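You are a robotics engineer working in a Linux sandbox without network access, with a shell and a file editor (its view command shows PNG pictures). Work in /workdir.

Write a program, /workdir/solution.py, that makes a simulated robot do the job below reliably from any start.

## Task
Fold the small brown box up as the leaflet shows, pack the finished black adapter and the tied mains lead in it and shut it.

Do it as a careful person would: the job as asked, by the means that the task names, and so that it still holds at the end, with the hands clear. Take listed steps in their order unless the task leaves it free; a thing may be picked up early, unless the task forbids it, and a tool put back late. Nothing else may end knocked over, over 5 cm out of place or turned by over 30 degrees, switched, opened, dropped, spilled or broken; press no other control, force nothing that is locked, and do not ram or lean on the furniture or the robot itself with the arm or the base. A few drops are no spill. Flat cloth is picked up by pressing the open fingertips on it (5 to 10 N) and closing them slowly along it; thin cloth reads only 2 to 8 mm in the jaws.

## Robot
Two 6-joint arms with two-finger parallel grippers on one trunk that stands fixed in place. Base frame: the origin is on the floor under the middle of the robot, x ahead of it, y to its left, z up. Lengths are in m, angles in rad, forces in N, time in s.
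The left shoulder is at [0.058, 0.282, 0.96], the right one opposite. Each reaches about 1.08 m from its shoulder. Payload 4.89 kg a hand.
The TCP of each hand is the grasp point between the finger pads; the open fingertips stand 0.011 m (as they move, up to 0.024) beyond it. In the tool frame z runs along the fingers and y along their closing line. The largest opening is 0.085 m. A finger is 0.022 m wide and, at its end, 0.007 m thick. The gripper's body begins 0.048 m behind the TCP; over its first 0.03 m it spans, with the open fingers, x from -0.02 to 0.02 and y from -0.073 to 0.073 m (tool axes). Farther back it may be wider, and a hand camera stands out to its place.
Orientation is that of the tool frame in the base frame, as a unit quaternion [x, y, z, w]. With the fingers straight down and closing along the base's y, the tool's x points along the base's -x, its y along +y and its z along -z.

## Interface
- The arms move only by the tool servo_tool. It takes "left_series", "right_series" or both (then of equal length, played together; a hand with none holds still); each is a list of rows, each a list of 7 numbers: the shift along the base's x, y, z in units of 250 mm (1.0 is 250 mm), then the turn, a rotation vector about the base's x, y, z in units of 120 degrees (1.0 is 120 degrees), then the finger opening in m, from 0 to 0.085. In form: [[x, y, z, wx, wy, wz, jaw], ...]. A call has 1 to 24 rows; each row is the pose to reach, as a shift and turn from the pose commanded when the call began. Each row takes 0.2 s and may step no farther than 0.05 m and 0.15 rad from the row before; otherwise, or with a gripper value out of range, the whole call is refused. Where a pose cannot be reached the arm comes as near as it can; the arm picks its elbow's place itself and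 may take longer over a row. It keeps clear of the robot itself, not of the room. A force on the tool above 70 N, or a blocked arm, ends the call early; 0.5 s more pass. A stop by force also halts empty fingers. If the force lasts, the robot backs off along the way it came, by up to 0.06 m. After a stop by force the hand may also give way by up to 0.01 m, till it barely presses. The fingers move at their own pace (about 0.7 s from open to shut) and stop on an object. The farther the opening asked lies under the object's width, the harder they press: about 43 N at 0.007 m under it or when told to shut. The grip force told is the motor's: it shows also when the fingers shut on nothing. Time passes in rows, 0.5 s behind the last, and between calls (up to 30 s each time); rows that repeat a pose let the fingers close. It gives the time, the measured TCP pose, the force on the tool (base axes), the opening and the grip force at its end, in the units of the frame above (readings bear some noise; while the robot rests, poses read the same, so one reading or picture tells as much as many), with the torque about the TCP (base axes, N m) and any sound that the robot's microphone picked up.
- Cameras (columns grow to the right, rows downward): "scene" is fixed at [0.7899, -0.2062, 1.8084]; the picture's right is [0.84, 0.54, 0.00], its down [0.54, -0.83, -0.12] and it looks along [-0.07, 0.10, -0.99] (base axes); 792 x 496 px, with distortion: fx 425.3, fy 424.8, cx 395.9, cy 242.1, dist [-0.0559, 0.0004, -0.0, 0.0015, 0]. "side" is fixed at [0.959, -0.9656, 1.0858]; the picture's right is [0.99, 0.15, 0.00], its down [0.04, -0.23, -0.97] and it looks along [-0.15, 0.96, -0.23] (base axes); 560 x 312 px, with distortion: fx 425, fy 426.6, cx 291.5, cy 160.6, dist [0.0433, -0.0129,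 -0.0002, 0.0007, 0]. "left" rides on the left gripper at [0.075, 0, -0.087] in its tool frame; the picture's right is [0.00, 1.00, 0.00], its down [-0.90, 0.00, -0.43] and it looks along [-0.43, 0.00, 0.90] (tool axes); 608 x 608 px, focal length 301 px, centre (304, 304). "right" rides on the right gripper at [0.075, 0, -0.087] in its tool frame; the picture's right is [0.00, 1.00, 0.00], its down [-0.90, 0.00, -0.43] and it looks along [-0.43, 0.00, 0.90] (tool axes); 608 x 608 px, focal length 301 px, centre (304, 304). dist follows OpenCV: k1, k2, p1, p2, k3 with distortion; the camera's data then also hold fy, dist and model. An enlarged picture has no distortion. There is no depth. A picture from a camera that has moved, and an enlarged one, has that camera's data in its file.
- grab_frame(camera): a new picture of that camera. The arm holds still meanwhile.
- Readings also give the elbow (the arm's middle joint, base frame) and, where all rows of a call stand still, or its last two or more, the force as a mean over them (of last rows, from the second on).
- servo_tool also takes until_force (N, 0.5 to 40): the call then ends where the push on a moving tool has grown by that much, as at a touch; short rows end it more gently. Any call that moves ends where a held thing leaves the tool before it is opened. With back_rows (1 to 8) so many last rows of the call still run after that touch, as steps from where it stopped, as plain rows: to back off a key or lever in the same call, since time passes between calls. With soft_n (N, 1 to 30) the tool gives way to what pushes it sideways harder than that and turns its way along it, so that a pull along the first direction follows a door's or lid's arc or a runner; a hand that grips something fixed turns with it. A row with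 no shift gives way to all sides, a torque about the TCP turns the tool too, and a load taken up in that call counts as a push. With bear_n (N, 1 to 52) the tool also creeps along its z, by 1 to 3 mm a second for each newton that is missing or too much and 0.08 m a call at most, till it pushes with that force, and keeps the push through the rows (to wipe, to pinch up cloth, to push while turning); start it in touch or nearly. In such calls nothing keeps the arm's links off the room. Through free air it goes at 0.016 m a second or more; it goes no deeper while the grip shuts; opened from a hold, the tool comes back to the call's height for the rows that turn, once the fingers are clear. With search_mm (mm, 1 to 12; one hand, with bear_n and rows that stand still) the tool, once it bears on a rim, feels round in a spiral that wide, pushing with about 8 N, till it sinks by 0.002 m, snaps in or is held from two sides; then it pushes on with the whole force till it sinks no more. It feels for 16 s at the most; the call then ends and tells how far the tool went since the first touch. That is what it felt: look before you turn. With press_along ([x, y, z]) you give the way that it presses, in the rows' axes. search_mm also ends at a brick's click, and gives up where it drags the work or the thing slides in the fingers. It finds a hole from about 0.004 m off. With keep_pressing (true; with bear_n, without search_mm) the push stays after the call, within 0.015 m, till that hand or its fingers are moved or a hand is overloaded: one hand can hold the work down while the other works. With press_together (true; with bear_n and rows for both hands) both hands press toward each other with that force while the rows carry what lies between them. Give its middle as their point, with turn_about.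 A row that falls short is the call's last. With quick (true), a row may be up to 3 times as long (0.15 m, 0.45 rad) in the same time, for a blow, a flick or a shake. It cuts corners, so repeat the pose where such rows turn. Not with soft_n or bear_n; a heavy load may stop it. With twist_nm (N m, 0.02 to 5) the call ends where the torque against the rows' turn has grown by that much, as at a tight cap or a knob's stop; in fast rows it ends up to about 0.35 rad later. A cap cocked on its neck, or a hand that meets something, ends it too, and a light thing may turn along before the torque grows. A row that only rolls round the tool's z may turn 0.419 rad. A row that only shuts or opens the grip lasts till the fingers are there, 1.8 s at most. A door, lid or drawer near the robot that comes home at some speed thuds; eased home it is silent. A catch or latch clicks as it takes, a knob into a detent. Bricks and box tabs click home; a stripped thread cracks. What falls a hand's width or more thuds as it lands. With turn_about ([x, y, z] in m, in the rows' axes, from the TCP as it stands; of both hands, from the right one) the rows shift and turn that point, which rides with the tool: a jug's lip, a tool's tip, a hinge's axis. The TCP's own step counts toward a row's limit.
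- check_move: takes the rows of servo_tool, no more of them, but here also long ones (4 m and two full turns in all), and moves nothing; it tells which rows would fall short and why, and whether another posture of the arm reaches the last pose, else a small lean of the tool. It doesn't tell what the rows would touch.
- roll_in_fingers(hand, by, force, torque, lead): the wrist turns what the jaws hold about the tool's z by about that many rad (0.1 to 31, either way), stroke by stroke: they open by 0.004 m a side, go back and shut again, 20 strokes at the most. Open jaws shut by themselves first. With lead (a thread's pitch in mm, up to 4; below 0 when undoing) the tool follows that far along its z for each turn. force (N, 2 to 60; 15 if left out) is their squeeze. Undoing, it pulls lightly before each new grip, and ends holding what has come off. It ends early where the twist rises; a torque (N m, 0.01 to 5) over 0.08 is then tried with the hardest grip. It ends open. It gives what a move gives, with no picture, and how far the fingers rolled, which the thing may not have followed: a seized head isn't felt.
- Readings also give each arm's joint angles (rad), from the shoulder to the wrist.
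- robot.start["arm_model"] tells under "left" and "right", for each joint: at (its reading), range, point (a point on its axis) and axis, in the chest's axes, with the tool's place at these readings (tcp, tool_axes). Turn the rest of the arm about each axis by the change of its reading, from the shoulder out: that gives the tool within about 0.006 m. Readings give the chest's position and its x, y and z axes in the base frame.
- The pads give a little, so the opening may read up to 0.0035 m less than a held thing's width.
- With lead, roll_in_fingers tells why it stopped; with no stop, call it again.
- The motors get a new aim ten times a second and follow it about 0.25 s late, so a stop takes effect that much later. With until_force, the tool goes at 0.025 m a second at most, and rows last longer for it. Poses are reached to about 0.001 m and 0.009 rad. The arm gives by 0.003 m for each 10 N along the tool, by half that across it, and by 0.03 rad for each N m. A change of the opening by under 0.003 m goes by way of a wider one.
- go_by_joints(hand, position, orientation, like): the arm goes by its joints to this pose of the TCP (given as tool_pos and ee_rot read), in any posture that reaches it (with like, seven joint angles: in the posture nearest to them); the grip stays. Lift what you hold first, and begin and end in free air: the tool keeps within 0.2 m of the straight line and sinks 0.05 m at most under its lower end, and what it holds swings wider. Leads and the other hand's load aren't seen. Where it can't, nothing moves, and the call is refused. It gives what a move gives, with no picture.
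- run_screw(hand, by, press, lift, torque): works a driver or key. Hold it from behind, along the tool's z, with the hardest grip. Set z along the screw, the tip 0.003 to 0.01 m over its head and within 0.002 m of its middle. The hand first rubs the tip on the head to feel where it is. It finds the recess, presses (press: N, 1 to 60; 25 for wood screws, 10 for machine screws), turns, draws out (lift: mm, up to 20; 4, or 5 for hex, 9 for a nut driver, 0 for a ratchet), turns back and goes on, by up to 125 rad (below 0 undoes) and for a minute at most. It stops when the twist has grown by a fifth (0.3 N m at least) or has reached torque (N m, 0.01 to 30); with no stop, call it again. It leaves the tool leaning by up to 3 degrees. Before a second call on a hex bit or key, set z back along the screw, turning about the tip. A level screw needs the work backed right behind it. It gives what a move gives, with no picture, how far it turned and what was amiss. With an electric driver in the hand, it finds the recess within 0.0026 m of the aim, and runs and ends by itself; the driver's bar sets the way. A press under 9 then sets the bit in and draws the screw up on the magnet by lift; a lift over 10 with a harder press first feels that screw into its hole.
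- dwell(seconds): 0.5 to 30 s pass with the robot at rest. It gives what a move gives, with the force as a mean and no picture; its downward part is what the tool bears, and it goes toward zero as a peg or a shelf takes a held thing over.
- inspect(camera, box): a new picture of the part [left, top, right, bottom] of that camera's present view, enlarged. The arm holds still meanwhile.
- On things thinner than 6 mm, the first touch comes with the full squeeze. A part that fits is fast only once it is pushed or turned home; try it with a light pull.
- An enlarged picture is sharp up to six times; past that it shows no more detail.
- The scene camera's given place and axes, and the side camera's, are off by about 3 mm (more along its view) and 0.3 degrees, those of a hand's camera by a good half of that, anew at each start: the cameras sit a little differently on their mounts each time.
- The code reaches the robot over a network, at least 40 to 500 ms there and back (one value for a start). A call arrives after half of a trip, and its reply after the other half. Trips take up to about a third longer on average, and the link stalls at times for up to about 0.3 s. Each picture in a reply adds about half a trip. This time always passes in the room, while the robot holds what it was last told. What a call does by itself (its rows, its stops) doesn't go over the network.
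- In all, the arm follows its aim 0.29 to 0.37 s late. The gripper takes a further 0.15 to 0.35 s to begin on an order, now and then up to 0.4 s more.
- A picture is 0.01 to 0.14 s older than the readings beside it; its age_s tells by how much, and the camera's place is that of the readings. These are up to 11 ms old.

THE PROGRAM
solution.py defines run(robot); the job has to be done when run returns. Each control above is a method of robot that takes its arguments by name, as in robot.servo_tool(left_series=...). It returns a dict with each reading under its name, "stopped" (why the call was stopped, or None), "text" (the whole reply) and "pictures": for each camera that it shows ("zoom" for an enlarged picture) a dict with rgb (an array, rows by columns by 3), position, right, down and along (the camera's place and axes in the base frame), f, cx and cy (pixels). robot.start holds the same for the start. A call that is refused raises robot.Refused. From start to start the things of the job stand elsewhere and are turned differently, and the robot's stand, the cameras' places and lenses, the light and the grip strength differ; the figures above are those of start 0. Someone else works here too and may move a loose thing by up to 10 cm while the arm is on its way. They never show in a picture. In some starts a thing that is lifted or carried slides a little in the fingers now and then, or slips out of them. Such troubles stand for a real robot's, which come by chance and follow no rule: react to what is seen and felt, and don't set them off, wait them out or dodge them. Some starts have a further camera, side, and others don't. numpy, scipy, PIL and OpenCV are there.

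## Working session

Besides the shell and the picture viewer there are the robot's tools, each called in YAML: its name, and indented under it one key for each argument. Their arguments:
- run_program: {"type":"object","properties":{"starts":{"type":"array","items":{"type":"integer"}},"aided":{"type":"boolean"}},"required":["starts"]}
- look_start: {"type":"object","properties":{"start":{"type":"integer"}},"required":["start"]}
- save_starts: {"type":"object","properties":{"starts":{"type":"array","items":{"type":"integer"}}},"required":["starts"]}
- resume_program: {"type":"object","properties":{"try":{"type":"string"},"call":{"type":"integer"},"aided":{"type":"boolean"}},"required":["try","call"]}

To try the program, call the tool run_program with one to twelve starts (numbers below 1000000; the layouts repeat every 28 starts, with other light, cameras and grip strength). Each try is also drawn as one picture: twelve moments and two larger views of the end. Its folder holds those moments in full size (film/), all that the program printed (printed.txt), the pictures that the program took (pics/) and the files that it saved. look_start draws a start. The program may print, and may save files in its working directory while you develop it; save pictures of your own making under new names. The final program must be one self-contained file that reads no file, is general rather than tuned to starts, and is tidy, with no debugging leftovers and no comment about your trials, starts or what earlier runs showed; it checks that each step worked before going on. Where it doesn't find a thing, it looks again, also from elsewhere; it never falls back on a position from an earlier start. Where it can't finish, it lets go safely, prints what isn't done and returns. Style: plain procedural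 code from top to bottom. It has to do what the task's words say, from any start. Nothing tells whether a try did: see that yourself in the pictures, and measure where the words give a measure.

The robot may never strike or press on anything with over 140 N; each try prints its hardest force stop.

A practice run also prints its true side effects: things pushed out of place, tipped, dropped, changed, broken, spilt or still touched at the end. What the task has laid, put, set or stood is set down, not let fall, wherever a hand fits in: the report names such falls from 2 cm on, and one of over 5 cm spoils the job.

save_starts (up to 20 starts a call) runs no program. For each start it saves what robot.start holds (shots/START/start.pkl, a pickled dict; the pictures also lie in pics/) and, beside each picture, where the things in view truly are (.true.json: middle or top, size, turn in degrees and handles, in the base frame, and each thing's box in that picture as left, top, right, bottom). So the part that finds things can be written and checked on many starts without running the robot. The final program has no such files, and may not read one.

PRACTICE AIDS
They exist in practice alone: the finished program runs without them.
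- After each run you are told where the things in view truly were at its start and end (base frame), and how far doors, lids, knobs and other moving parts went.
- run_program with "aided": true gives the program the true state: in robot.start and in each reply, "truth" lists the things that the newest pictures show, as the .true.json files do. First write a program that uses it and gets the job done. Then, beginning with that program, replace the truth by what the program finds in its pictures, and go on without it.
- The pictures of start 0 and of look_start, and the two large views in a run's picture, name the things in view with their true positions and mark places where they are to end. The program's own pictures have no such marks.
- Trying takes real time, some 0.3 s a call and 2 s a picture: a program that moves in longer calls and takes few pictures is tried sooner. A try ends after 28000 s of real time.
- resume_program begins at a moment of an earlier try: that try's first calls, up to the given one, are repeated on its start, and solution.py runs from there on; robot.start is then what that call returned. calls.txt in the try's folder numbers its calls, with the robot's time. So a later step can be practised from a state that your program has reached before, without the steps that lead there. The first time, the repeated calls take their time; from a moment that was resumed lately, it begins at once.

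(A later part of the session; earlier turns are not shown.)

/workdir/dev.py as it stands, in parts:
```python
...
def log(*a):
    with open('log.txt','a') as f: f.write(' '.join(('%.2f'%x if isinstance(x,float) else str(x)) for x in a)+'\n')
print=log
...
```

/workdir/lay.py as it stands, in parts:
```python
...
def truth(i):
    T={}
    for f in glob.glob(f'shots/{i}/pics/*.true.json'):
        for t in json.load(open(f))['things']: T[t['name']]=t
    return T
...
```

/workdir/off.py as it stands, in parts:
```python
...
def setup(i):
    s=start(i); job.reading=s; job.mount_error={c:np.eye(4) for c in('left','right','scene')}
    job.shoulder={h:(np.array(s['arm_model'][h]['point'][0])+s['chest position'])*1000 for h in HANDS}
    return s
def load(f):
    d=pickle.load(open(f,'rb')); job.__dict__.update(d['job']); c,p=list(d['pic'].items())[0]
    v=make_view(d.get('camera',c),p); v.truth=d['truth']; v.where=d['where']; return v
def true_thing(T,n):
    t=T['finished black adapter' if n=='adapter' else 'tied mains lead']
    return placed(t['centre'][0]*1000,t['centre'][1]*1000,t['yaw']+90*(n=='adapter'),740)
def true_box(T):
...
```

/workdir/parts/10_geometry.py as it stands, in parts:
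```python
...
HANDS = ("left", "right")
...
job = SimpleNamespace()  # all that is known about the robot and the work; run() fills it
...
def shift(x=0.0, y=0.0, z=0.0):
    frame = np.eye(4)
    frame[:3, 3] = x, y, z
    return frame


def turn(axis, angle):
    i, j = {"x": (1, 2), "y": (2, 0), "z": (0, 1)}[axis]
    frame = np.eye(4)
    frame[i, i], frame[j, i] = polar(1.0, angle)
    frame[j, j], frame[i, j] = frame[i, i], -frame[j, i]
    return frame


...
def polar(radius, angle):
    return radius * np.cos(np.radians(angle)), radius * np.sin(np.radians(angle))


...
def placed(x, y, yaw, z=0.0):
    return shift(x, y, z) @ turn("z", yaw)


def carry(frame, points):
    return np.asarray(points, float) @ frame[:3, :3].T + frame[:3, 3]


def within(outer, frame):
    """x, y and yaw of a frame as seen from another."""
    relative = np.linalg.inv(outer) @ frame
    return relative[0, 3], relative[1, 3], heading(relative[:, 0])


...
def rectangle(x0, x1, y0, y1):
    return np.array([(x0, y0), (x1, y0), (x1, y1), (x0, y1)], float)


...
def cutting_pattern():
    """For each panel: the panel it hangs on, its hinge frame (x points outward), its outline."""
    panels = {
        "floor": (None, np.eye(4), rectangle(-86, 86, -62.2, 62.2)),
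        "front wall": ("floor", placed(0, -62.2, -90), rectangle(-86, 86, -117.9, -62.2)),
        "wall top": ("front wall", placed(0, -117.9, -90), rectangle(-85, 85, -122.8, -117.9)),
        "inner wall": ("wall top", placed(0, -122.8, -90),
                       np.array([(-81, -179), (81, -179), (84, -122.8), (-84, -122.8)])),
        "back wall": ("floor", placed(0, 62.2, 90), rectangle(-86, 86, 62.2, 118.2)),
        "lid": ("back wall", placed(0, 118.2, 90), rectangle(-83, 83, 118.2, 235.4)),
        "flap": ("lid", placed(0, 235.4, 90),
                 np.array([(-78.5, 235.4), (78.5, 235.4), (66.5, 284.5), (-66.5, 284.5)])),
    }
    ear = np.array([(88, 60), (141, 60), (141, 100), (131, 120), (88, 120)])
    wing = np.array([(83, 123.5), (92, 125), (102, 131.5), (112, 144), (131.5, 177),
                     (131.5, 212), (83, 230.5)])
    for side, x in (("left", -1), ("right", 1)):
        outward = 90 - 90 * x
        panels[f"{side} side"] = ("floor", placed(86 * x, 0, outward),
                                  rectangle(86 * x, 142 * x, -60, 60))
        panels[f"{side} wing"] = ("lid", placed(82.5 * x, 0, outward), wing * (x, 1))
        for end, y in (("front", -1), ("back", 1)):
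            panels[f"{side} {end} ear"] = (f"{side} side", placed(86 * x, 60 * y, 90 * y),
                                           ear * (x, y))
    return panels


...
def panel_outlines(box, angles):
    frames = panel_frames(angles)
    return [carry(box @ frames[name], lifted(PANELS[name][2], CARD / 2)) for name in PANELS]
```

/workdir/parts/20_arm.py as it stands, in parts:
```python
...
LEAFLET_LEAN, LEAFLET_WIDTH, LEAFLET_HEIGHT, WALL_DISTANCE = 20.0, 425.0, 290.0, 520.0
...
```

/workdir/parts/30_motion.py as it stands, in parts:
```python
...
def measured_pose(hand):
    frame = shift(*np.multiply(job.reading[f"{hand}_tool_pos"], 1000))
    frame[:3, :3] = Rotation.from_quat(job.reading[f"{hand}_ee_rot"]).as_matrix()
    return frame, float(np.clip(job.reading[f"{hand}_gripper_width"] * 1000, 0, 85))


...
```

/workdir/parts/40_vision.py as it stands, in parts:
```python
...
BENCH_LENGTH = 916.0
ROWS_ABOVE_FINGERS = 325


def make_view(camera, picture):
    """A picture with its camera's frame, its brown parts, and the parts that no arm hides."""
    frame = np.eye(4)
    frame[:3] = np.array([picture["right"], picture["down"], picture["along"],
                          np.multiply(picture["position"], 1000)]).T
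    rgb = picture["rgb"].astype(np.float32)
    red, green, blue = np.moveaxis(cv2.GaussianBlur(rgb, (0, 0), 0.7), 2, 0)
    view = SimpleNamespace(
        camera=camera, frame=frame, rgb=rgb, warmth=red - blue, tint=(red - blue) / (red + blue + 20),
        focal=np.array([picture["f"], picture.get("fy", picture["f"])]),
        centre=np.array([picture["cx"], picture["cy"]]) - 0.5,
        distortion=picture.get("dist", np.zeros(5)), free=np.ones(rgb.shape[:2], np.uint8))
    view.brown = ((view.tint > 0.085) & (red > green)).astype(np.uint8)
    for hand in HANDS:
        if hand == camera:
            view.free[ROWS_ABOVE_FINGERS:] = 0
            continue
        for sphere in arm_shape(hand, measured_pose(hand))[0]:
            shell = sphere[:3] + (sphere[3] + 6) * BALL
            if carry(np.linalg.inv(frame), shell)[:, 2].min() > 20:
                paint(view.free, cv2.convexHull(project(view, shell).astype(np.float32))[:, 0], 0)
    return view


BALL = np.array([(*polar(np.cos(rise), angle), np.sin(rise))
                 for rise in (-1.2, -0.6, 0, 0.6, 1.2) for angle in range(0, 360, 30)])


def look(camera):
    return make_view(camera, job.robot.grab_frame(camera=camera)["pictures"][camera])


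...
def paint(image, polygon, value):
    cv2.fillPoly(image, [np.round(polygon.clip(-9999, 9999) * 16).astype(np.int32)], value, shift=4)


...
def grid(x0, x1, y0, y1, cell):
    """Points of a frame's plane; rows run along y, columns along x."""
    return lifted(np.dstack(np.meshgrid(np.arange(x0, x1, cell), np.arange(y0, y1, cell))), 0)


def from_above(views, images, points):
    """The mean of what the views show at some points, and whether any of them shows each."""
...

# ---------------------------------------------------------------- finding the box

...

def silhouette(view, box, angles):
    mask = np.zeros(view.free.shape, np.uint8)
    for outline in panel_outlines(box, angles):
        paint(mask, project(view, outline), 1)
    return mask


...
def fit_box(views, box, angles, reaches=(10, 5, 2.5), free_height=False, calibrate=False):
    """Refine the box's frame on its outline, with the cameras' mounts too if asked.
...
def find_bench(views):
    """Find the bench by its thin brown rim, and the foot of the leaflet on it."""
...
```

```bash
cd /workdir && python3 - <<'E'
import re
s=open('parts/40_vision.py').read()
s=s.replace('''ROWS_ABOVE_FINGERS = 325
''','''ROWS_ABOVE_FINGERS = 325
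CAMERA_MOUNT = shift(75, 0, -87) @ turn("y", -25.5) @ turn("z", 90)
BALL = np.array([(*polar(np.cos(rise), angle), np.sin(rise))
                 for rise in (-1.2, -0.6, 0, 0.6, 1.2) for angle in range(0, 360, 30)])
''')
s=s.replace('''BALL = np.array([(*polar(np.cos(rise), angle), np.sin(rise))
                 for rise in (-1.2, -0.6, 0, 0.6, 1.2) for angle in range(0, 360, 30)])


def look''','def look')
s=s.replace('''    rgb = picture["rgb"].astype(np.float32)
''','''    if camera in HANDS:
        frame = measured_pose(camera)[0] @ CAMERA_MOUNT
    rgb = picture["rgb"].astype(np.float32)
''')
a=s.index('# ---------------------------------------------------------------- finding the box'); b=s.index('def silhouette')
s=s[:a]+'''def best_match(image, points, patches, margin, yaw_step):
    """Where a pattern of (polygon, shade) patches fits a top view best: the correlation, the frame."""
    cell = points[0, 1, 0] - points[0, 0, 0]
    half = int((max(np.linalg.norm(polygon, axis=1).max() for polygon, _ in patches) + margin) / cell)
    best = (-1.0, None)
    for yaw in np.arange(0, 360, yaw_step):
        pattern = np.zeros((2 * half + 1, 2 * half + 1), np.float32)
        for polygon, shade in patches:
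            paint(pattern, polygon @ turn("z", -yaw)[:2, :2] / cell + half, shade)
        support = (ndimage.distance_transform_edt(pattern == 0) < margin / cell).astype(np.float32)
        pattern = (cv2.GaussianBlur(pattern, (0, 0), 0.8) - pattern.sum() / support.sum()) * support
        spread = cv2.filter2D(image ** 2, -1, support) - cv2.filter2D(image, -1, support) ** 2 / support.sum()
        score = cv2.filter2D(image, -1, pattern) / np.sqrt((spread + 0.01 * support.sum()) * (pattern ** 2).sum())
        if score.max() > best[0]:
            best = score.max(), shift(*points.reshape(-1, 3)[score.argmax()]) @ turn("z", yaw)
    return best


# ---------------------------------------------------------------- finding the box

def search_box(views, plane, points):
    """How well the box's footprint is seen among some points of a plane, and its rough frame."""
    brown, shown = from_above(views, [view.brown for view in views], carry(plane, points))
    brown[~shown] = 0.3
    footprint = [(outline[:, :2] * 0.985, 1) for outline in panel_outlines(np.eye(4), job.angles)]
    score, frame = best_match(brown, points, footprint, 30, 4)
    return score, plane @ frame


'''+s[b:]
s+='''# ---------------------------------------------------------------- finding the adapter and the lead

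# A thing's frame has its origin under the place where it is gripped, and x along its length.
# Its marks are the light and dark patches that it shows from above, at the height marks_at.
THINGS = {
    "adapter": SimpleNamespace(
        ends=(-74, 52), width=58, height=47, grip_width=58, grip_height=14, marks_at=33,
        marks=[(rectangle(-52, 52, -28, 28), -0.35), (rectangle(-41, 33, -26, -7), -0.8),
               (rectangle(-45, -18, -1, 8), -0.8), (rectangle(-72, -52, -16, -13), -0.6),
               (rectangle(5, 42, -2, 25), 0.8)]),
    "lead": SimpleNamespace(
        ends=(-68, 54), width=28, height=30, grip_width=22, grip_height=7, marks_at=20,
        marks=[(rectangle(-51, -18, -13, 13), -0.8), (rectangle(-18, 41, -10, 10), -0.8),
               (rectangle(41, 53, -6, 6), -0.8), (rectangle(3, 5, -10, 10), 0.5)]),
}


def search_thing(name, view, points, yaw_step):
    """How well a thing's marks are seen among some points of the bench, and its frame."""
    thing = THINGS[name]
    places = carry(job.bench, points + (0, 0, thing.marks_at))
    blue, shown = from_above([view], [cv2.GaussianBlur(view.rgb[..., 2], (0, 0), 0.7)], places)
    depth, aside, _ = np.moveaxis(carry(np.linalg.inv(job.leaflet), places), 2, 0)
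    shown &= (points[..., 0] > 0) & ((depth < -12) | (abs(aside) > LEAFLET_WIDTH / 2 + 15))
    if name == "lead" and "adapter" in job.things:
        along, across, _ = np.moveaxis(carry(np.linalg.inv(job.things["adapter"]), places), 2, 0)
        shown &= (abs(along) > 60) | (abs(across) > 36)
    if not shown.any():
        return 0.0, None
    shade = np.log((blue + 5) / (np.median(blue[shown]) + 5)).clip(-0.8, 0.8) * shown
    score, frame = best_match(shade, points, thing.marks, 14, yaw_step)
    return score, job.bench @ frame


'''
open('parts/40_vision.py','w').write(s)
g=open('parts/10_geometry.py').read()
g=g.replace("(112, 144), (131.5, 177),\n","(113, 144), (131.5, 175),\n").replace("(-81, -179), (81, -179)","(-81, -178.6), (81, -178.6)").replace("placed(82.5 * x, 0, outward)","placed(82.5 * x, 194, outward)")
open('parts/10_geometry.py','w').write(g)
E
sed -i "s/return placed(t\['centre'\]\[0\]\*1000,t\['centre'\]\[1\]\*1000,t\['yaw'\]+90\*(n=='adapter'),740)/&@shift(13 if n=='adapter' else 8)/" off.py
cat > t1.py <<'E'
from off import *
out={}
for i in range(40):
    s=setup(i); t=time.time(); T=truth(i); b=T['small brown box']; job.angles={}; job.things={}
    vs=[make_view(c,s['pictures'][c]) for c in('scene','left','right')]
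    sc,box=search_box(vs,shift(z=740),grid(-200,1500,-1300,1300,6)); box,q=fit_box(vs,box,{},free_height=True,calibrate=True); job.box=box
    ok=find_bench(vs[:1]); o=[]
    for n in THINGS:
        r=max((search_thing(n,v,grid(-40,500,-540,540,3),10) for v in vs),key=lambda r:r[0]); job.things[n]=r[1]
        try: o+=['%.2f'%r[0],np.array(within(true_thing(T,n),r[1])).round()]; job.things[n]=true_thing(T,n)
        except KeyError: o+=['%.2f'%r[0],None]
    print(i,'%.2f %.2f'%(sc,q),np.array(within(placed(*np.array(b['centre'][:2])*1000,b['yaw']),box)).round(),ok,*o,'%.0fs'%(time.time()-t))
    out[i]=dict(job.__dict__)
pickle.dump(out,open('v/bench.pkl','wb'))
E
python3 t1.py | tr -s ' '
python3 - <<'E' | tr -s ' '
from off import *
for s in(8,2,9,16,3,26):
    fs=sorted(glob.glob(f'runs/026_start{s}/p*.pkl')); vs=[load(f) for f in fs]; job.things={}
    for n,k in(('adapter',8),('lead',7)):
        o=[]
        for i in(3,4,k):
            F=true_thing(vs[i].truth,n); u,v,_=within(job.bench,F)
            sc,f=search_thing(n,vs[i],grid(-40,500,-540,540,3),10) if i!=k else search_thing(n,vs[i],grid(u-150,u+150,v-150,v+150,1.5),3)
            o+=['%.2f'%sc,np.array(within(F,f)).round()]
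        job.things[n]=f; print(s,n,*o)
E
```

```text
0 0.92 0.95 [1. 0. 0.] True 0.80 [-6. 1. -2.] 0.73 [ 0. -0. -2.] 4s
1 0.91 1.00 [-0. 1. -0.] True 0.75 [-4. -3. -2.] 0.82 [-2. 0. 1.] 3s
2 0.93 0.96 [-1. -3. 0.] True 0.82 [-6. 0. 1.] 0.72 [ 1. -4. -5.] 3s
3 0.93 0.98 [ 1. -1. 0.] True 0.79 [-3. 3. -5.] 0.74 [ 0. -9. 8.] 3s
4 0.93 0.94 [1. 0. 0.] True 0.62 [218. 102. 30.] 0.68 [-4. 5. 6.] 3s
5 0.94 1.00 [ 0. -1. -0.] True 0.80 [-2. 2. -3.] 0.75 [-2. 5. 5.] 3s
6 0.92 0.95 [-1. 0. 0.] True 0.79 [-2. -5. 6.] 0.69 [-0. 10. -6.] 3s
7 0.92 0.99 [ 1. -1. -1.] True 0.69 [-2. 4. -5.] 0.73 [ 217. -563. -55.] 3s
8 0.94 1.00 [ 0. 1. -0.] True 0.78 [-1. 2. 0.] 0.67 [-0. 1. 2.] 3s
9 0.90 0.97 [ 0. -1. -0.] True 0.80 [-1. -5. 11.] 0.74 [-2. 2. -1.] 4s
10 0.92 0.93 [-0. -0. 0.] True 0.81 [-2. 3. -7.] 0.84 [-0. -0. 0.] 3s
11 0.91 0.99 [ 1. 1. -0.] True 0.65 [32. -8. 79.] 0.81 [-1. 1. -2.] 3s
12 0.94 1.00 [2. 0. 0.] True 0.82 [-1. 1. -3.] 0.68 [-325. -539. -77.] 3s
13 0.92 0.92 [1. 2. 0.] True 0.68 [-6. 1. -9.] 0.74 [-1. 2. 5.] 3s
14 0.92 0.94 [-1. 2. 0.] True 0.81 [-4. -1. -0.] 0.76 [ 2. 0. -3.] 3s
15 0.90 0.95 [-0. 0. -0.] True 0.78 [-4. 4. -2.] 0.73 [-1. -5. 7.] 3s
16 0.95 0.96 [ 1. -0. 0.] True 0.69 [-0. -2. -1.] 0.74 [-2. 0. -6.] 3s
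17 0.91 1.00 [ 2. 1. -0.] True 0.83 [-5. -2. 1.] 0.75 [ 1. -3. 3.] 3s
18 0.95 1.00 [-1. 1. -0.] True 0.71 [-4. 3. -5.] 0.73 [-560. -391. -85.] 3s
19 0.92 0.93 [-0. 1. -1.] True 0.80 [-0. -0. 4.] 0.71 [ 0. -5. 3.] 3s
20 0.94 1.00 [ 1. 1. -0.] True 0.73 [-0. 2. -2.] 0.68 [-1. -2. -3.] 3s
21 0.92 1.00 [ 1. -0. 0.] True 0.80 [-2. 6. -1.] 0.72 [1. 8. 4.] 3s
22 0.89 0.97 [ 0. -1. 0.] True 0.78 [-4. 5. -6.] 0.82 [-2. -1. 2.] 3s
23 0.93 1.00 [-1. -1. 0.] True 0.78 [-3. 3. -2.] 0.79 [ 1. -1. -4.] 3s
24 0.93 1.00 [ 1. -0. 0.] True 0.76 [-5. 5. -3.] 0.74 [-0. 4. -4.] 3s
25 0.95 1.00 [ 1. 0. -0.] True 0.80 [-4. 5. -4.] 0.74 [-3. -1. 2.] 4s
26 0.90 0.93 [-0. 0. 0.] True 0.63 [ 185. -115. -34.] 0.71 [-1. -0. -5.] 4s
27 0.93 1.00 [ 2. -2. 0.] True 0.77 [-4. 7. -2.] 0.74 [1. 0. 3.] 4s
28 0.90 0.93 [ 1. 0. -0.] True 0.75 [-3. 3. -2.] 0.76 [-1. 4. -2.] 4s
29 0.90 1.00 [ 1. 0. -0.] True 0.79 [-2. -1. -2.] 0.65 [ 262. -707. -149.] 4s
30 0.91 0.98 [2. 0. 1.] True 0.83 [-2. -3. 1.] 0.72 [-1. 1. -5.] 3s
31 0.93 0.99 [-1. 0. 0.] True 0.76 [-3. 5. -5.] 0.73 [-1. -8. 8.] 4s
32 0.93 0.92 [ 1. -0. -0.] True 0.80 [ -3. 5. -10.] 0.73 [-1. -1. -4.] 4s
33 0.94 1.00 [-0. -0. -0.] True 0.80 [-1. 1. -3.] 0.79 [-0. -0. 5.] 3s
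34 0.94 0.93 [-6. 1. -0.] True 0.77 [-3. 3. 6.] 0.69 [ 2. 9. -6.] 4s
35 0.92 0.99 [ 0. 1. -0.] True 0.80 [-3. 4. -5.] 0.69 [ 222. -570. -55.] 4s
36 0.93 0.99 [-1. 1. -0.] True 0.77 [-2. -2. -0.] 0.70 [-0. 5. 2.] 4s
37 0.92 0.97 [ 1. -1. -0.] True 0.81 [-2. -4. 11.] 0.74 [-1. -0. -1.] 4s
38 0.92 0.95 [2. 1. 1.] True 0.79 [-3. 6. -7.] 0.79 [-1. -2. 0.] 3s
39 0.93 1.00 [ 0. -0. -1.] True 0.81 [-3. 1. -1.] 0.77 [-2. -1. -2.] 4s
8 adapter 0.55 [-177. 684. -170.] 0.65 [ -3. 18. -60.] 0.76 [-2. 3. -3.]
8 lead 0.53 [-14. 19. 172.] 0.57 [-333. 816. -8.] 0.73 [ 0. -1. 0.]
2 adapter 0.54 [ 538. -386. -149.] 0.66 [ 11. -12. 41.] 0.77 [-1. -3. 1.]
2 lead 0.49 [ 160. -380. -115.] 0.59 [ 230. -582. 145.] 0.74 [ 1. -1. 1.]
9 adapter 0.55 [ 705. 132. -129.] 0.72 [ 42. 22. -179.] 0.78 [ 2. -4. 11.]
9 lead 0.51 [ 26. -155. 9.] 0.53 [ 200. 725. -101.] 0.69 [-3. 2. 1.]
16 adapter 0.55 [236. 627. 169.] 0.68 [ 28. 29. 169.] 0.74 [-3. 1. 1.]
16 lead 0.69 [-1. -0. 4.] 0.61 [52. 14. 64.] 0.70 [0. 2. 2.]
3 adapter 0.56 [-660. -173. 165.] 0.76 [-3. 6. -5.] 0.75 [-5. 2. -6.]
3 lead 0.59 [ -0. -13. 8.] 0.53 [-516. -671. 138.] 0.69 [ 7. -4. -174.]
26 adapter 0.49 [-22. 209. 156.] 0.68 [ 1. 2. -4.] 0.80 [-2. 3. -3.]
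26 lead 0.49 [-60. -10. 135.] 0.63 [ 231. -534. 155.] 0.73 [-1. 1. 3.]
```

```bash
cd /workdir && python3 - <<'E'
s=open('parts/40_vision.py').read()
a=s.index('def best_match'); b=s.index('# ---------------------------------------------------------------- finding the box')
s=s[:a]+'''def best_match(image, points, patches, blur, yaw_step):
    """Where the edges of some (polygon, shade) patches fit a top view best: the score, the frame."""
    cell = points[0, 1, 0] - points[0, 0, 0]
    half = int((max(np.linalg.norm(polygon, axis=1).max() for polygon, _ in patches) + 3 * blur) / cell)
    slopes = np.array(np.gradient(cv2.GaussianBlur(image, (0, 0), blur / cell)))
    slopes /= np.hypot(np.hypot(*slopes), 0.08 * cell / blur)
    best = (-1.0, None)
    for yaw in np.arange(0, 360, yaw_step):
        pattern = np.zeros((2 * half + 1, 2 * half + 1), np.float32)
        for polygon, shade in patches:
            paint(pattern, polygon @ turn("z", -yaw)[:2, :2] / cell + half, shade)
        edges = np.array(np.gradient(cv2.GaussianBlur(pattern, (0, 0), 0.8)))
        score = sum(cv2.filter2D(slope, -1, edge, borderType=cv2.BORDER_CONSTANT)
                    for slope, edge in zip(slopes, edges)) / np.hypot(*edges).sum()
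        if score.max() > best[0]:
            best = score.max(), shift(*points.reshape(-1, 3)[score.argmax()]) @ turn("z", yaw)
    return best


'''+s[b:]
s=s.replace("thing.marks, 14, yaw_step","thing.marks, points[0, 1, 0] - points[0, 0, 0], yaw_step").replace("footprint, 30, 4","footprint, 8, 4").replace('.clip(-0.8, 0.8) * shown','.clip(-1.2, 1.2) * shown')
open('parts/40_vision.py','w').write(s)
E
python3 t1.py | tr -s ' ' | awk '{printf "%s%s",$0,(NR%1?" || ":"\n")}' | sed 's/\. / /g; s/\.\]/]/g'
cat > t3.py <<'E'
from off import *
for s in(8,2,9,16,3,26):
    fs=sorted(glob.glob(f'runs/026_start{s}/p*.pkl')); vs=[load(f) for f in fs]; job.things={}
    for n,k in(('adapter',8),('lead',7)):
        o=[]
        for i in(3,4,k,15-k):
            F=true_thing(vs[i].truth,n); u,v,_=within(job.bench,vs[i].frame)
            sc,f=search_thing(n,vs[i],grid(-40,500,-540,540,2.5),10) if i<7 else search_thing(n,vs[i],grid(u-150,u+150,v-150,v+150,1.5),3)
            o+=['%.2f'%sc,np.array(within(F,f)).round()]
        job.things[n]=F; print(s,n,*o)
E
python3 t3.py | tr -s ' '| sed 's/\. / /g; s/\.\]/]/g'
```

```text
0 0.92 0.95 [1 0 0] True 0.57 [-7 5 -2] 0.69 [ 0 -0 -2] 3s
1 0.91 1.00 [-0 1 -0] True 0.59 [-3 0 -2] 0.77 [-2 0 1] 3s
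2 0.92 0.96 [-1 -3 0] True 0.66 [-2 1 1] 0.72 [ 1 -4 5] 3s
3 0.92 0.98 [ 1 -1 0] True 0.59 [-3 6 -5] 0.69 [ 7 -6 -172] 2s
4 0.92 0.94 [1 0 0] True 0.39 [201 131 -50] 0.70 [-2 2 -4] 2s
5 0.93 1.00 [ 0 -1 -0] True 0.67 [ 1 4 -3] 0.72 [-2 5 5] 2s
6 0.91 0.95 [-1 0 0] True 0.53 [ 2 -7 6] 0.65 [-0 8 -6] 2s
7 0.91 0.99 [ 1 -1 -1] True 0.62 [ 1 2 -5] 0.66 [ 9 -7 -175] 3s
8 0.93 1.00 [ 0 1 -0] True 0.65 [-1 2 0] 0.69 [-0 1 2] 2s
9 0.87 0.97 [ 0 -1 -0] True 0.62 [ 3 -7 11] 0.73 [ 1 2 -1] 3s
10 0.92 0.93 [-0 -0 0] True 0.61 [-1 6 -7] 0.81 [-0 -0 0] 2s
11 0.89 0.99 [ 1 1 -0] True 0.46 [ 35 -10 99] 0.78 [-1 1 -2] 2s
12 0.92 1.00 [2 0 0] True 0.62 [-1 5 -3] 0.69 [-1 -9 3] 2s
13 0.90 0.92 [1 2 0] True 0.45 [-6 -2 11] 0.68 [-1 2 5] 2s
14 0.92 0.94 [-1 2 0] True 0.62 [-3 2 -0] 0.73 [ 2 0 -3] 2s
15 0.87 0.95 [-0 0 -0] True 0.57 [-4 8 -2] 0.74 [-2 -1 -3] 2s
16 0.93 0.96 [ 1 -0 0] True 0.61 [-0 -2 -1] 0.71 [-2 0 4] 2s
17 0.90 1.00 [ 2 1 -0] True 0.63 [-5 -2 1] 0.76 [ 1 -3 3] 2s
18 0.93 1.00 [-1 1 -0] True 0.59 [-2 5 -5] 0.70 [-0 -5 5] 2s
19 0.92 0.93 [-0 1 -1] True 0.58 [ 1 -3 4] 0.71 [ 0 -5 3] 2s
20 0.93 1.00 [ 1 1 -0] True 0.66 [-0 2 -2] 0.66 [ 1 -4 7] 3s
21 0.91 1.00 [ 1 -0 0] True 0.61 [-1 9 -1] 0.73 [-0 5 4] 3s
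22 0.88 0.97 [ 0 -1 0] True 0.58 [-1 7 -6] 0.76 [-2 -1 2] 2s
23 0.92 1.00 [-1 -1 0] True 0.59 [-2 7 -2] 0.73 [ 1 -1 -4] 3s
24 0.92 1.00 [ 1 -0 0] True 0.56 [-4 8 -3] 0.71 [-0 4 -4] 3s
25 0.94 1.00 [ 1 0 -0] True 0.58 [-2 7 -4] 0.73 [-3 -1 2] 3s
26 0.89 0.93 [-0 0 0] True 0.37 [ 204 -87 -114] 0.74 [-1 4 -5] 3s
27 0.92 1.00 [ 2 -2 0] True 0.55 [-2 9 -2] 0.69 [1 0 3] 3s
28 0.88 0.93 [ 1 -0 -0] True 0.52 [-4 7 -2] 0.75 [-0 1 -2] 3s
29 0.91 1.00 [ 1 0 -0] True 0.64 [-1 2 -2] 0.66 [ -1 -13 11] 3s
30 0.89 0.98 [2 0 1] True 0.65 [ 2 -2 1] 0.73 [-0 8 -5] 3s
31 0.92 0.99 [-1 0 0] True 0.58 [-3 5 -5] 0.70 [ 6 -5 -172] 3s
32 0.93 0.92 [ 1 -0 -0] True 0.58 [-3 5 -0] 0.72 [-1 -1 -4] 3s
33 0.94 1.00 [-0 -0 -0] True 0.68 [ 1 3 -3] 0.76 [-0 -0 5] 3s
34 0.93 0.93 [-6 1 -0] True 0.63 [-1 6 -4] 0.69 [ 2 6 -6] 3s
35 0.90 0.99 [ 0 1 -0] True 0.64 [-1 2 5] 0.71 [-2 -3 -5] 3s
36 0.92 0.99 [-1 1 -0] True 0.64 [ 1 1 -0] 0.67 [-2 -2 2] 3s
37 0.89 0.97 [ 1 -1 -0] True 0.63 [ 2 -6 11] 0.73 [-1 -0 -1] 3s
38 0.91 0.95 [2 1 1] True 0.58 [-2 9 -7] 0.78 [-1 -2 0] 2s
39 0.91 1.00 [ 0 -0 -1] True 0.60 [ 1 -1 -1] 0.74 [-2 -1 -2] 3s
8 adapter 0.30 [-183 689 -170] 0.34 [ -13 27 -170] 0.53 [-1 4 -3] 0.25 [-256 842 -96]
8 lead 0.51 [-1 2 2] 0.43 [-293 630 12] 0.68 [-0 -1 0] 0.33 [-408 772 9]
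2 adapter 0.30 [ 546 -381 -139] 0.44 [-7 -2 1] 0.50 [-1 -2 1] 0.28 [ 548 -396 -140]
2 lead 0.57 [ 0 -6 -5] 0.45 [ 228 -584 145] 0.72 [ 0 -0 1] 0.30 [ 236 -590 148]
9 adapter 0.27 [392 89 11] 0.57 [ 43 21 -179] 0.44 [ 1 -3 8] 0.25 [719 131 113]
9 lead 0.42 [ 9 9 169] 0.38 [ 197 712 -121] 0.71 [-3 2 1] 0.28 [115 752 64]
16 adapter 0.34 [261 638 -21] 0.36 [ 25 29 159] 0.63 [-3 -0 1] 0.28 [270 647 -44]
16 lead 0.69 [-2 1 4] 0.44 [ 51 18 -116] 0.64 [-1 2 -1] 0.35 [ 508 -598 -139]
3 adapter 0.37 [-657 -175 155] 0.61 [-2 6 -5] 0.56 [-4 2 -3] 0.27 [-680 -177 150]
3 lead 0.62 [ 0 -12 18] 0.39 [-519 -678 128] 0.59 [-1 -0 0] 0.38 [-529 -601 135]
26 adapter 0.22 [-184 284 156] 0.64 [-2 2 -4] 0.61 [-1 1 0] 0.27 [-427 479 27]
26 lead 0.33 [-62 -9 135] 0.51 [ 225 -537 -25] 0.71 [-1 -0 0] 0.35 [ 247 -544 162]
```

```bash
cd /workdir && python3 - <<'E'
s=open('parts/40_vision.py').read()
s=s.replace('''        marks=[(rectangle(-52, 52, -28, 28), -0.35), (rectangle(-41, 33, -26, -7), -0.8),
               (rectangle(-45, -18, -1, 8), -0.8), (rectangle(-72, -52, -16, -13), -0.6),
               (rectangle(5, 42, -2, 25), 0.8)]),''','''        marks=[(rectangle(-52, 52, -28, 28), -0.12), (rectangle(-41, 33, -26, -7), -0.25),
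               (rectangle(-3.5, -2, -26, 27), 0.4), (rectangle(5, 42, -2, 25), 0.8)]),''')
s=s.replace("blue, shown = from_above([view], [cv2.GaussianBlur(view.rgb[..., 2], (0, 0), 0.7)], places)","light, shown = from_above([view], [cv2.GaussianBlur(view.rgb.mean(axis=2), (0, 0), 0.6)], places)")
s=s.replace("(blue + 5) / (np.median(blue[shown]) + 5)","(light + 5) / (np.median(light[shown]) + 5)")
open('parts/40_vision.py','w').write(s)
E
python3 t1.py | tr -s ' ' | sed 's/\. / /g; s/\.\]/]/g; s/ 0\.[0-9]* [01]\.[0-9]* \[[^]]*\] True//; s/ [0-9]s$//' | paste - - ; python3 t3.py | tr -s ' '| sed 's/\. / /g; s/\.\]/]/g'
```

```text
0 0.69 [-4 4 -2] 0.68 [ 1 -3 -2]	1 0.77 [-3 0 -2] 0.76 [-2 0 1]
2 0.74 [-10 6 -9] 0.71 [ 1 -4 5]	3 0.68 [-3 6 -5] 0.69 [ 7 -6 -172]
4 0.42 [-652 -250 170] 0.68 [-2 2 -4]	5 0.72 [-0 0 7] 0.71 [-0 1 5]
6 0.67 [-2 -5 6] 0.63 [-0 8 -6]	7 0.70 [-2 4 -5] 0.64 [ 9 -7 -175]
8 0.77 [-1 2 0] 0.67 [-0 1 2]	9 0.74 [-5 0 -9] 0.72 [ 1 2 -1]
10 0.67 [-2 3 -7] 0.80 [-0 -0 0]	11 0.54 [ 43 18 169] 0.77 [-1 1 -2]
12 0.70 [ 1 3 -3] 0.67 [-1 -9 3]	13 0.52 [-6 1 -9] 0.66 [-1 2 5]
14 0.75 [-4 -1 -0] 0.71 [ 3 -4 7]	15 0.73 [-3 4 -2] 0.72 [-2 -1 -3]
16 0.73 [-0 -2 -1] 0.72 [-2 0 4]	17 0.73 [-7 0 1] 0.74 [ 1 -3 3]
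18 0.72 [-4 3 -5] 0.69 [-0 -5 5]	19 0.72 [-5 4 -6] 0.69 [ 0 -5 3]
20 0.73 [-0 2 -2] 0.65 [ 1 -4 7]	21 0.74 [-2 6 -1] 0.72 [-0 5 4]
22 0.73 [-1 7 -6] 0.74 [-2 -1 2]	23 0.73 [-1 5 -2] 0.71 [ 1 -1 -4]
24 0.68 [-3 3 -3] 0.69 [-0 4 -4]	25 0.73 [-4 5 -4] 0.71 [-3 -1 2]
26 0.40 [ 205 -84 -124] 0.73 [-1 4 -5]	27 0.72 [-4 7 -2] 0.68 [1 0 3]
28 0.68 [-3 3 -2] 0.74 [-0 1 -2]	29 0.74 [ 1 -2 8] 0.64 [ -1 -13 11]
30 0.76 [-5 -2 -9] 0.73 [-0 8 -5]	31 0.65 [-3 5 -5] 0.70 [ 6 -5 -172]
32 0.69 [-3 5 -0] 0.70 [-1 -1 -4]	33 0.71 [ 1 -2 7] 0.75 [-0 -0 5]
34 0.73 [-8 8 -4] 0.68 [ 2 6 -6]	35 0.73 [-3 4 -5] 0.71 [-2 -3 -5]
36 0.75 [-2 -2 -0] 0.65 [-2 -2 2]	37 0.77 [-2 -1 1] 0.72 [-1 -0 -1]
38 0.63 [-2 9 -7] 0.77 [-1 -2 0]	39 0.74 [-6 1 -1] 0.73 [-2 -1 -2]
8 adapter 0.31 [-185 689 -170] 0.39 [ -8 19 -80] 0.67 [-4 4 -6] 0.35 [-256 842 -96]
8 lead 0.50 [-1 2 2] 0.43 [-293 630 12] 0.66 [ 0 -2 0] 0.31 [-335 620 15]
2 adapter 0.30 [ 502 -281 101] 0.53 [ 40 20 -179] 0.69 [-0 -3 1] 0.31 [ 477 -255 -80]
2 lead 0.54 [ 0 -6 -5] 0.45 [ 228 -584 145] 0.71 [ 0 -0 1] 0.30 [ 238 -591 148]
9 adapter 0.34 [382 87 11] 0.65 [ 43 21 -179] 0.65 [-1 -0 2] 0.29 [ 865 231 -163]
9 lead 0.45 [ 64 307 79] 0.44 [346 407 79] 0.70 [-3 2 1] 0.28 [118 759 64]
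16 adapter 0.33 [257 644 -31] 0.32 [253 375 79] 0.72 [-4 0 1] 0.29 [242 639 127]
16 lead 0.69 [-2 1 4] 0.50 [ 51 18 -116] 0.63 [-1 2 -1] 0.27 [ 509 -600 -139]
3 adapter 0.32 [-653 -143 -15] 0.57 [-1 3 -5] 0.74 [-5 1 -3] 0.30 [-751 -259 -165]
3 lead 0.59 [ 0 -12 18] 0.39 [-519 -678 128] 0.56 [-1 -0 0] 0.30 [-452 -549 -150]
26 adapter 0.29 [-166 49 96] 0.68 [ 1 1 -4] 0.73 [0 1 3] 0.27 [-423 480 27]
26 lead 0.38 [ 150 -219 135] 0.53 [ 225 -537 -25] 0.69 [-1 -0 0] 0.36 [ 247 -544 162]
```

```bash
cd /workdir && python3 - <<'E'
s=open('parts/40_vision.py').read()
s=s.replace("def best_match(image, points, patches, blur, yaw_step):","def best_match(image, points, patches, yaw_step):")
s=s.replace("half = int((max(np.linalg.norm(polygon, axis=1).max() for polygon, _ in patches) + 3 * blur) / cell)","half = int(max(np.linalg.norm(polygon, axis=1).max() for polygon, _ in patches) / cell) + 4")
s=s.replace("(0, 0), blur / cell)))","(0, 0), 1)))").replace("np.hypot(np.hypot(*slopes), 0.08 * cell / blur)","np.hypot(ndimage.maximum_filter(np.hypot(*slopes), 3), 0.08)")
s=s.replace("thing.marks, points[0, 1, 0] - points[0, 0, 0], yaw_step","thing.marks, yaw_step").replace("footprint, 8, 4","footprint, 4")
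open('parts/40_vision.py','w').write(s)
E
python3 t1.py | tr -s ' ' | sed 's/\. / /g; s/\.\]/]/g; s/ [01]\.[0-9]* \[[^]]*\] True//; s/ [0-9]s$//' | paste - - ; python3 t3.py | tr -s ' '| sed 's/\. / /g; s/\.\]/]/g'
```

```text
0 0.71 0.54 [-4 4 -2] 0.54 [ 0 -0 -2]	1 0.67 0.62 [-3 0 -2] 0.62 [-2 0 1]
2 0.72 0.59 [-10 6 -9] 0.57 [ 1 3 -5]	3 0.71 0.54 [-3 3 -5] 0.55 [-2 -7 8]
4 0.69 0.34 [197 131 -50] 0.55 [-0 -0 -4]	5 0.72 0.56 [ 2 -2 7] 0.56 [-0 1 5]
6 0.71 0.55 [-2 -5 6] 0.52 [-0 8 -6]	7 0.66 0.55 [-2 4 -5] 0.53 [ 217 -563 -55]
8 0.71 0.62 [-1 2 0] 0.54 [-0 1 2]	9 0.65 0.59 [-5 0 -9] 0.57 [ 1 2 -1]
10 0.70 0.53 [-2 3 -7] 0.65 [-0 -0 0]	11 0.68 0.43 [ 43 18 169] 0.62 [-1 1 -2]
12 0.70 0.54 [-1 1 -3] 0.55 [-1 -9 3]	13 0.69 0.41 [ 130 -165 101] 0.54 [-1 2 5]
14 0.71 0.58 [-4 -1 -0] 0.57 [ 2 0 -3]	15 0.63 0.58 [-4 4 -2] 0.59 [-2 -1 -3]
16 0.73 0.58 [-0 -2 -1] 0.55 [-2 0 4]	17 0.68 0.58 [-5 -2 1] 0.60 [ 1 -3 3]
18 0.71 0.58 [-4 3 -5] 0.56 [-0 -5 5]	19 0.68 0.58 [-5 4 -6] 0.55 [ 0 -5 3]
20 0.72 0.57 [-0 2 -2] 0.52 [ 1 -4 7]	21 0.66 0.58 [-2 6 -1] 0.58 [-0 5 4]
22 0.66 0.57 [-1 7 -6] 0.61 [-2 -1 2]	23 0.71 0.57 [-1 5 -2] 0.59 [ 1 -1 -4]
24 0.69 0.53 [-3 3 -3] 0.55 [-0 4 -4]	25 0.73 0.58 [-4 5 -4] 0.58 [-3 -1 2]
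26 0.65 0.34 [ 273 86 -114] 0.59 [-1 4 -5]	27 0.70 0.56 [-4 7 -2] 0.55 [1 0 3]
28 0.65 0.53 [-3 3 -2] 0.59 [-1 4 -2]	29 0.66 0.57 [ 1 -2 8] 0.53 [ -1 -13 11]
30 0.67 0.59 [-6 3 -9] 0.59 [-0 8 -5]	31 0.69 0.51 [ 1 3 -5] 0.55 [ 6 -5 -172]
32 0.70 0.54 [-4 1 -0] 0.55 [-1 -1 -4]	33 0.73 0.55 [ 1 -2 7] 0.60 [-0 -0 5]
34 0.73 0.59 [-8 8 -4] 0.55 [ 2 6 -6]	35 0.66 0.57 [-3 4 -5] 0.55 [-2 -3 -5]
36 0.72 0.60 [-2 1 -0] 0.53 [-2 -2 2]	37 0.65 0.63 [-2 -1 1] 0.58 [-1 -0 -1]
38 0.69 0.50 [-3 6 -7] 0.62 [-1 -2 0]	39 0.70 0.60 [-6 1 -1] 0.59 [-2 -1 -2]
8 adapter 0.26 [-185 689 -170] 0.29 [ 20 19 180] 0.54 [-3 4 -6] 0.32 [-256 842 -96]
8 lead 0.40 [-15 19 172] 0.35 [-290 630 12] 0.53 [-0 -1 0] 0.28 [-335 620 15]
2 adapter 0.24 [ 291 -69 -159] 0.42 [ 40 20 -179] 0.56 [-1 -1 1] 0.25 [ 477 -255 -77]
2 lead 0.42 [ 0 -6 -5] 0.37 [ 228 -584 145] 0.57 [ 0 -0 1] 0.26 [ 238 -591 148]
9 adapter 0.28 [389 89 11] 0.53 [ 43 21 -179] 0.54 [-1 -0 2] 0.26 [ 865 231 -163]
9 lead 0.37 [ 64 307 79] 0.37 [346 405 79] 0.55 [-3 2 1] 0.23 [115 753 64]
16 adapter 0.26 [257 644 -31] 0.26 [253 375 79] 0.58 [-4 0 1] 0.24 [271 654 -50]
16 lead 0.54 [-2 1 4] 0.41 [ 51 18 -116] 0.49 [-2 1 -1] 0.22 [ 509 -600 -139]
3 adapter 0.26 [-648 -142 -25] 0.43 [-1 3 -5] 0.59 [-5 1 -3] 0.28 [-751 -260 -165]
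3 lead 0.46 [ 0 -12 18] 0.32 [-450 -545 -152] 0.45 [-1 -0 0] 0.25 [-494 -647 -60]
26 adapter 0.24 [-166 49 96] 0.53 [ 1 1 -4] 0.55 [0 1 3] 0.23 [-424 482 27]
26 lead 0.32 [ 150 -219 135] 0.43 [ 225 -537 -25] 0.56 [-1 -0 0] 0.31 [ 247 -544 162]
```

```bash
cd /workdir && python3 - <<'E'
s=open('parts/40_vision.py').read()
s=s.replace('''        pattern = np.zeros((2 * half + 1, 2 * half + 1), np.float32)
        for polygon, shade in patches:
            paint(pattern, polygon @ turn("z", -yaw)[:2, :2] / cell + half, shade)
        edges = np.array(np.gradient(cv2.GaussianBlur(pattern, (0, 0), 0.8)))
''','''        pattern = np.zeros((2 * half * fine + 1,) * 2, np.float32)
        for polygon, shade in patches:
            paint(pattern, (polygon @ turn("z", -yaw)[:2, :2] / cell + half) * fine, shade)
        edges = np.array(np.gradient(cv2.GaussianBlur(pattern, (0, 0), 0.6 * fine)[::fine, ::fine]))
''').replace("    cell = points[0, 1, 0] - points[0, 0, 0]\n","    cell, fine = points[0, 1, 0] - points[0, 0, 0], 6\n")
s=s.replace("(rectangle(-3.5, -2, -26, 27), 0.4), (rectangle(5, 42, -2, 25), 0.8)","(rectangle(-4.7, -0.9, -27, 28), 0.4), (rectangle(4.5, 43, -2, 26), 0.8)")
s=s.replace('''[(rectangle(-51, -18, -13, 13), -0.8), (rectangle(-18, 41, -10, 10), -0.8),
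               (rectangle(41, 53, -6, 6), -0.8), (rectangle(3, 5, -10, 10), 0.5)]''','''[(rectangle(-52, -18, -14, 14), -0.8), (rectangle(-18, 41, -11, 11), -0.8),
               (rectangle(41, 54, -7, 7), -0.8), (rectangle(2, 6, -11, 11), 1.2)]''')
open('parts/40_vision.py','w').write(s)
E
python3 t1.py | tr -s ' ' | sed 's/\. / /g; s/\.\]/]/g; s/ [01]\.[0-9]* \[[^]]*\] True//; s/ [0-9]s$//' | paste - - | cut -c1-100 | awk 'NR%3==0'; python3 t3.py | tr -s ' '| sed 's/\. / /g; s/\.\]/]/g'
```

```text
4 0.73 0.33 [194 129 -50] 0.59 [-0 -0 -4]	5 0.71 0.57 [ 2 -2 7] 0.56 [1 4 5]
10 0.68 0.53 [ 1 -1 3] 0.64 [-0 -0 0]	11 0.67 0.46 [ 42 24 179] 0.66 [-1 1 -2]
16 0.75 0.60 [-0 -2 -1] 0.61 [-2 0 4]	17 0.68 0.60 [-5 -2 1] 0.64 [ 1 -3 3]
22 0.62 0.57 [-4 5 -6] 0.63 [-2 -1 2]	23 0.69 0.58 [-1 0 -2] 0.62 [ 1 -1 -4]
28 0.62 0.57 [-3 3 -2] 0.62 [-1 4 -2]	29 0.66 0.57 [ 1 -2 -2] 0.52 [ 1 -9 11]
34 0.73 0.58 [-7 5 -4] 0.54 [ 2 6 -6]	35 0.66 0.57 [-3 4 -5] 0.57 [-2 -3 -5]
8 adapter 0.25 [-185 689 -170] 0.29 [-28 14 -30] 0.58 [-3 3 -3] 0.33 [-235 791 90]
8 lead 0.44 [-1 2 2] 0.31 [-332 816 -8] 0.57 [-0 -1 0] 0.24 [-335 620 15]
2 adapter 0.24 [ 296 -71 -169] 0.41 [ 37 25 -169] 0.62 [-0 -3 1] 0.26 [ 477 -255 -80]
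2 lead 0.45 [ 0 -6 -5] 0.34 [ 10 -21 -175] 0.63 [ 0 -0 1] 0.22 [ 238 -591 148]
9 adapter 0.26 [390 86 11] 0.55 [ 43 21 -179] 0.58 [-1 -0 2] 0.26 [828 194 23]
9 lead 0.36 [ 10 2 -171] 0.34 [346 407 79] 0.60 [-3 2 1] 0.22 [164 816 -38]
16 adapter 0.27 [283 427 159] 0.27 [279 405 159] 0.62 [-4 0 -2] 0.24 [270 653 -50]
16 lead 0.57 [-2 1 4] 0.39 [ 51 18 -116] 0.56 [-1 2 -1] 0.19 [ 343 -648 -127]
3 adapter 0.25 [-648 -144 -25] 0.46 [-1 1 5] 0.63 [-5 1 -3] 0.29 [-751 -259 -162]
3 lead 0.45 [-0 -8 8] 0.30 [-521 -677 128] 0.55 [-1 -0 0] 0.21 [-494 -647 -60]
26 adapter 0.25 [-165 52 96] 0.56 [ 2 -3 6] 0.57 [ 1 -1 3] 0.24 [-423 480 27]
26 lead 0.29 [ 148 -217 135] 0.36 [ 225 -537 -25] 0.64 [-1 -0 0] 0.24 [ 247 -544 162]
```

```bash
cd /workdir && sed -i 's/for i in(3,4,k,15-k)/for i in(0,1,2)/; s/540,2.5),10)/540,2.5),6)/' t3.py && time python3 t3.py | tr -s ' '| sed 's/\. / /g; s/\.\]/]/g'; python3 - <<'E'
import cv2,numpy as np
rows=[]
for s in(8,9,16,26):
    r=[cv2.imread(f'runs/026_start{s}/pics/00{k}.png') for k in('4_left','5_right','6_scene')]
    rows.append(np.hstack([cv2.resize(r[0][:340],(456,255)),cv2.resize(r[1][:340],(456,255)),cv2.resize(r[2],(407,255))]))
cv2.imwrite('v/m.png',np.vstack(rows))
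E
```

```text
8 adapter 0.33 [-225 782 0] 0.59 [-0 -6 6] 0.58 [-3 2 0]
8 lead 0.43 [ 0 -3 6] 0.37 [-335 853 18] 0.45 [-2 7 -6]
2 adapter 0.32 [ 758 -253 -119] 0.61 [-9 -1 -5] 0.29 [ 76 -49 -89]
2 lead 0.59 [ 1 -3 1] 0.32 [ 231 -585 145] 0.53 [ 0 -6 1]
9 adapter 0.28 [798 369 -79] 0.58 [-5 -3 -1] 0.27 [ 127 25 -175]
9 lead 0.65 [-0 1 1] 0.30 [ 70 127 7] 0.27 [ 38 564 85]
16 adapter 0.35 [112 815 175] 0.61 [-2 -4 1] 0.31 [ 77 139 -167]
16 lead 0.58 [-1 -0 2] 0.40 [ 279 -210 122] 0.31 [ 6 -15 -154]
3 adapter 0.28 [-657 -149 -27] 0.54 [-1 3 -3] 0.25 [-654 -148 -27]
3 lead 0.56 [-2 -3 0] 0.31 [-151 -377 48] 0.53 [-2 -3 0]
26 adapter 0.28 [-711 234 66] 0.57 [-0 -2 0] 0.53 [ 2 -3 6]
26 lead 0.37 [ -8 -20 -39] 0.34 [ 295 -342 -45] 0.32 [ 293 -337 -45]
real	0m17.878s
user	0m17.454s
sys	0m0.261s
```

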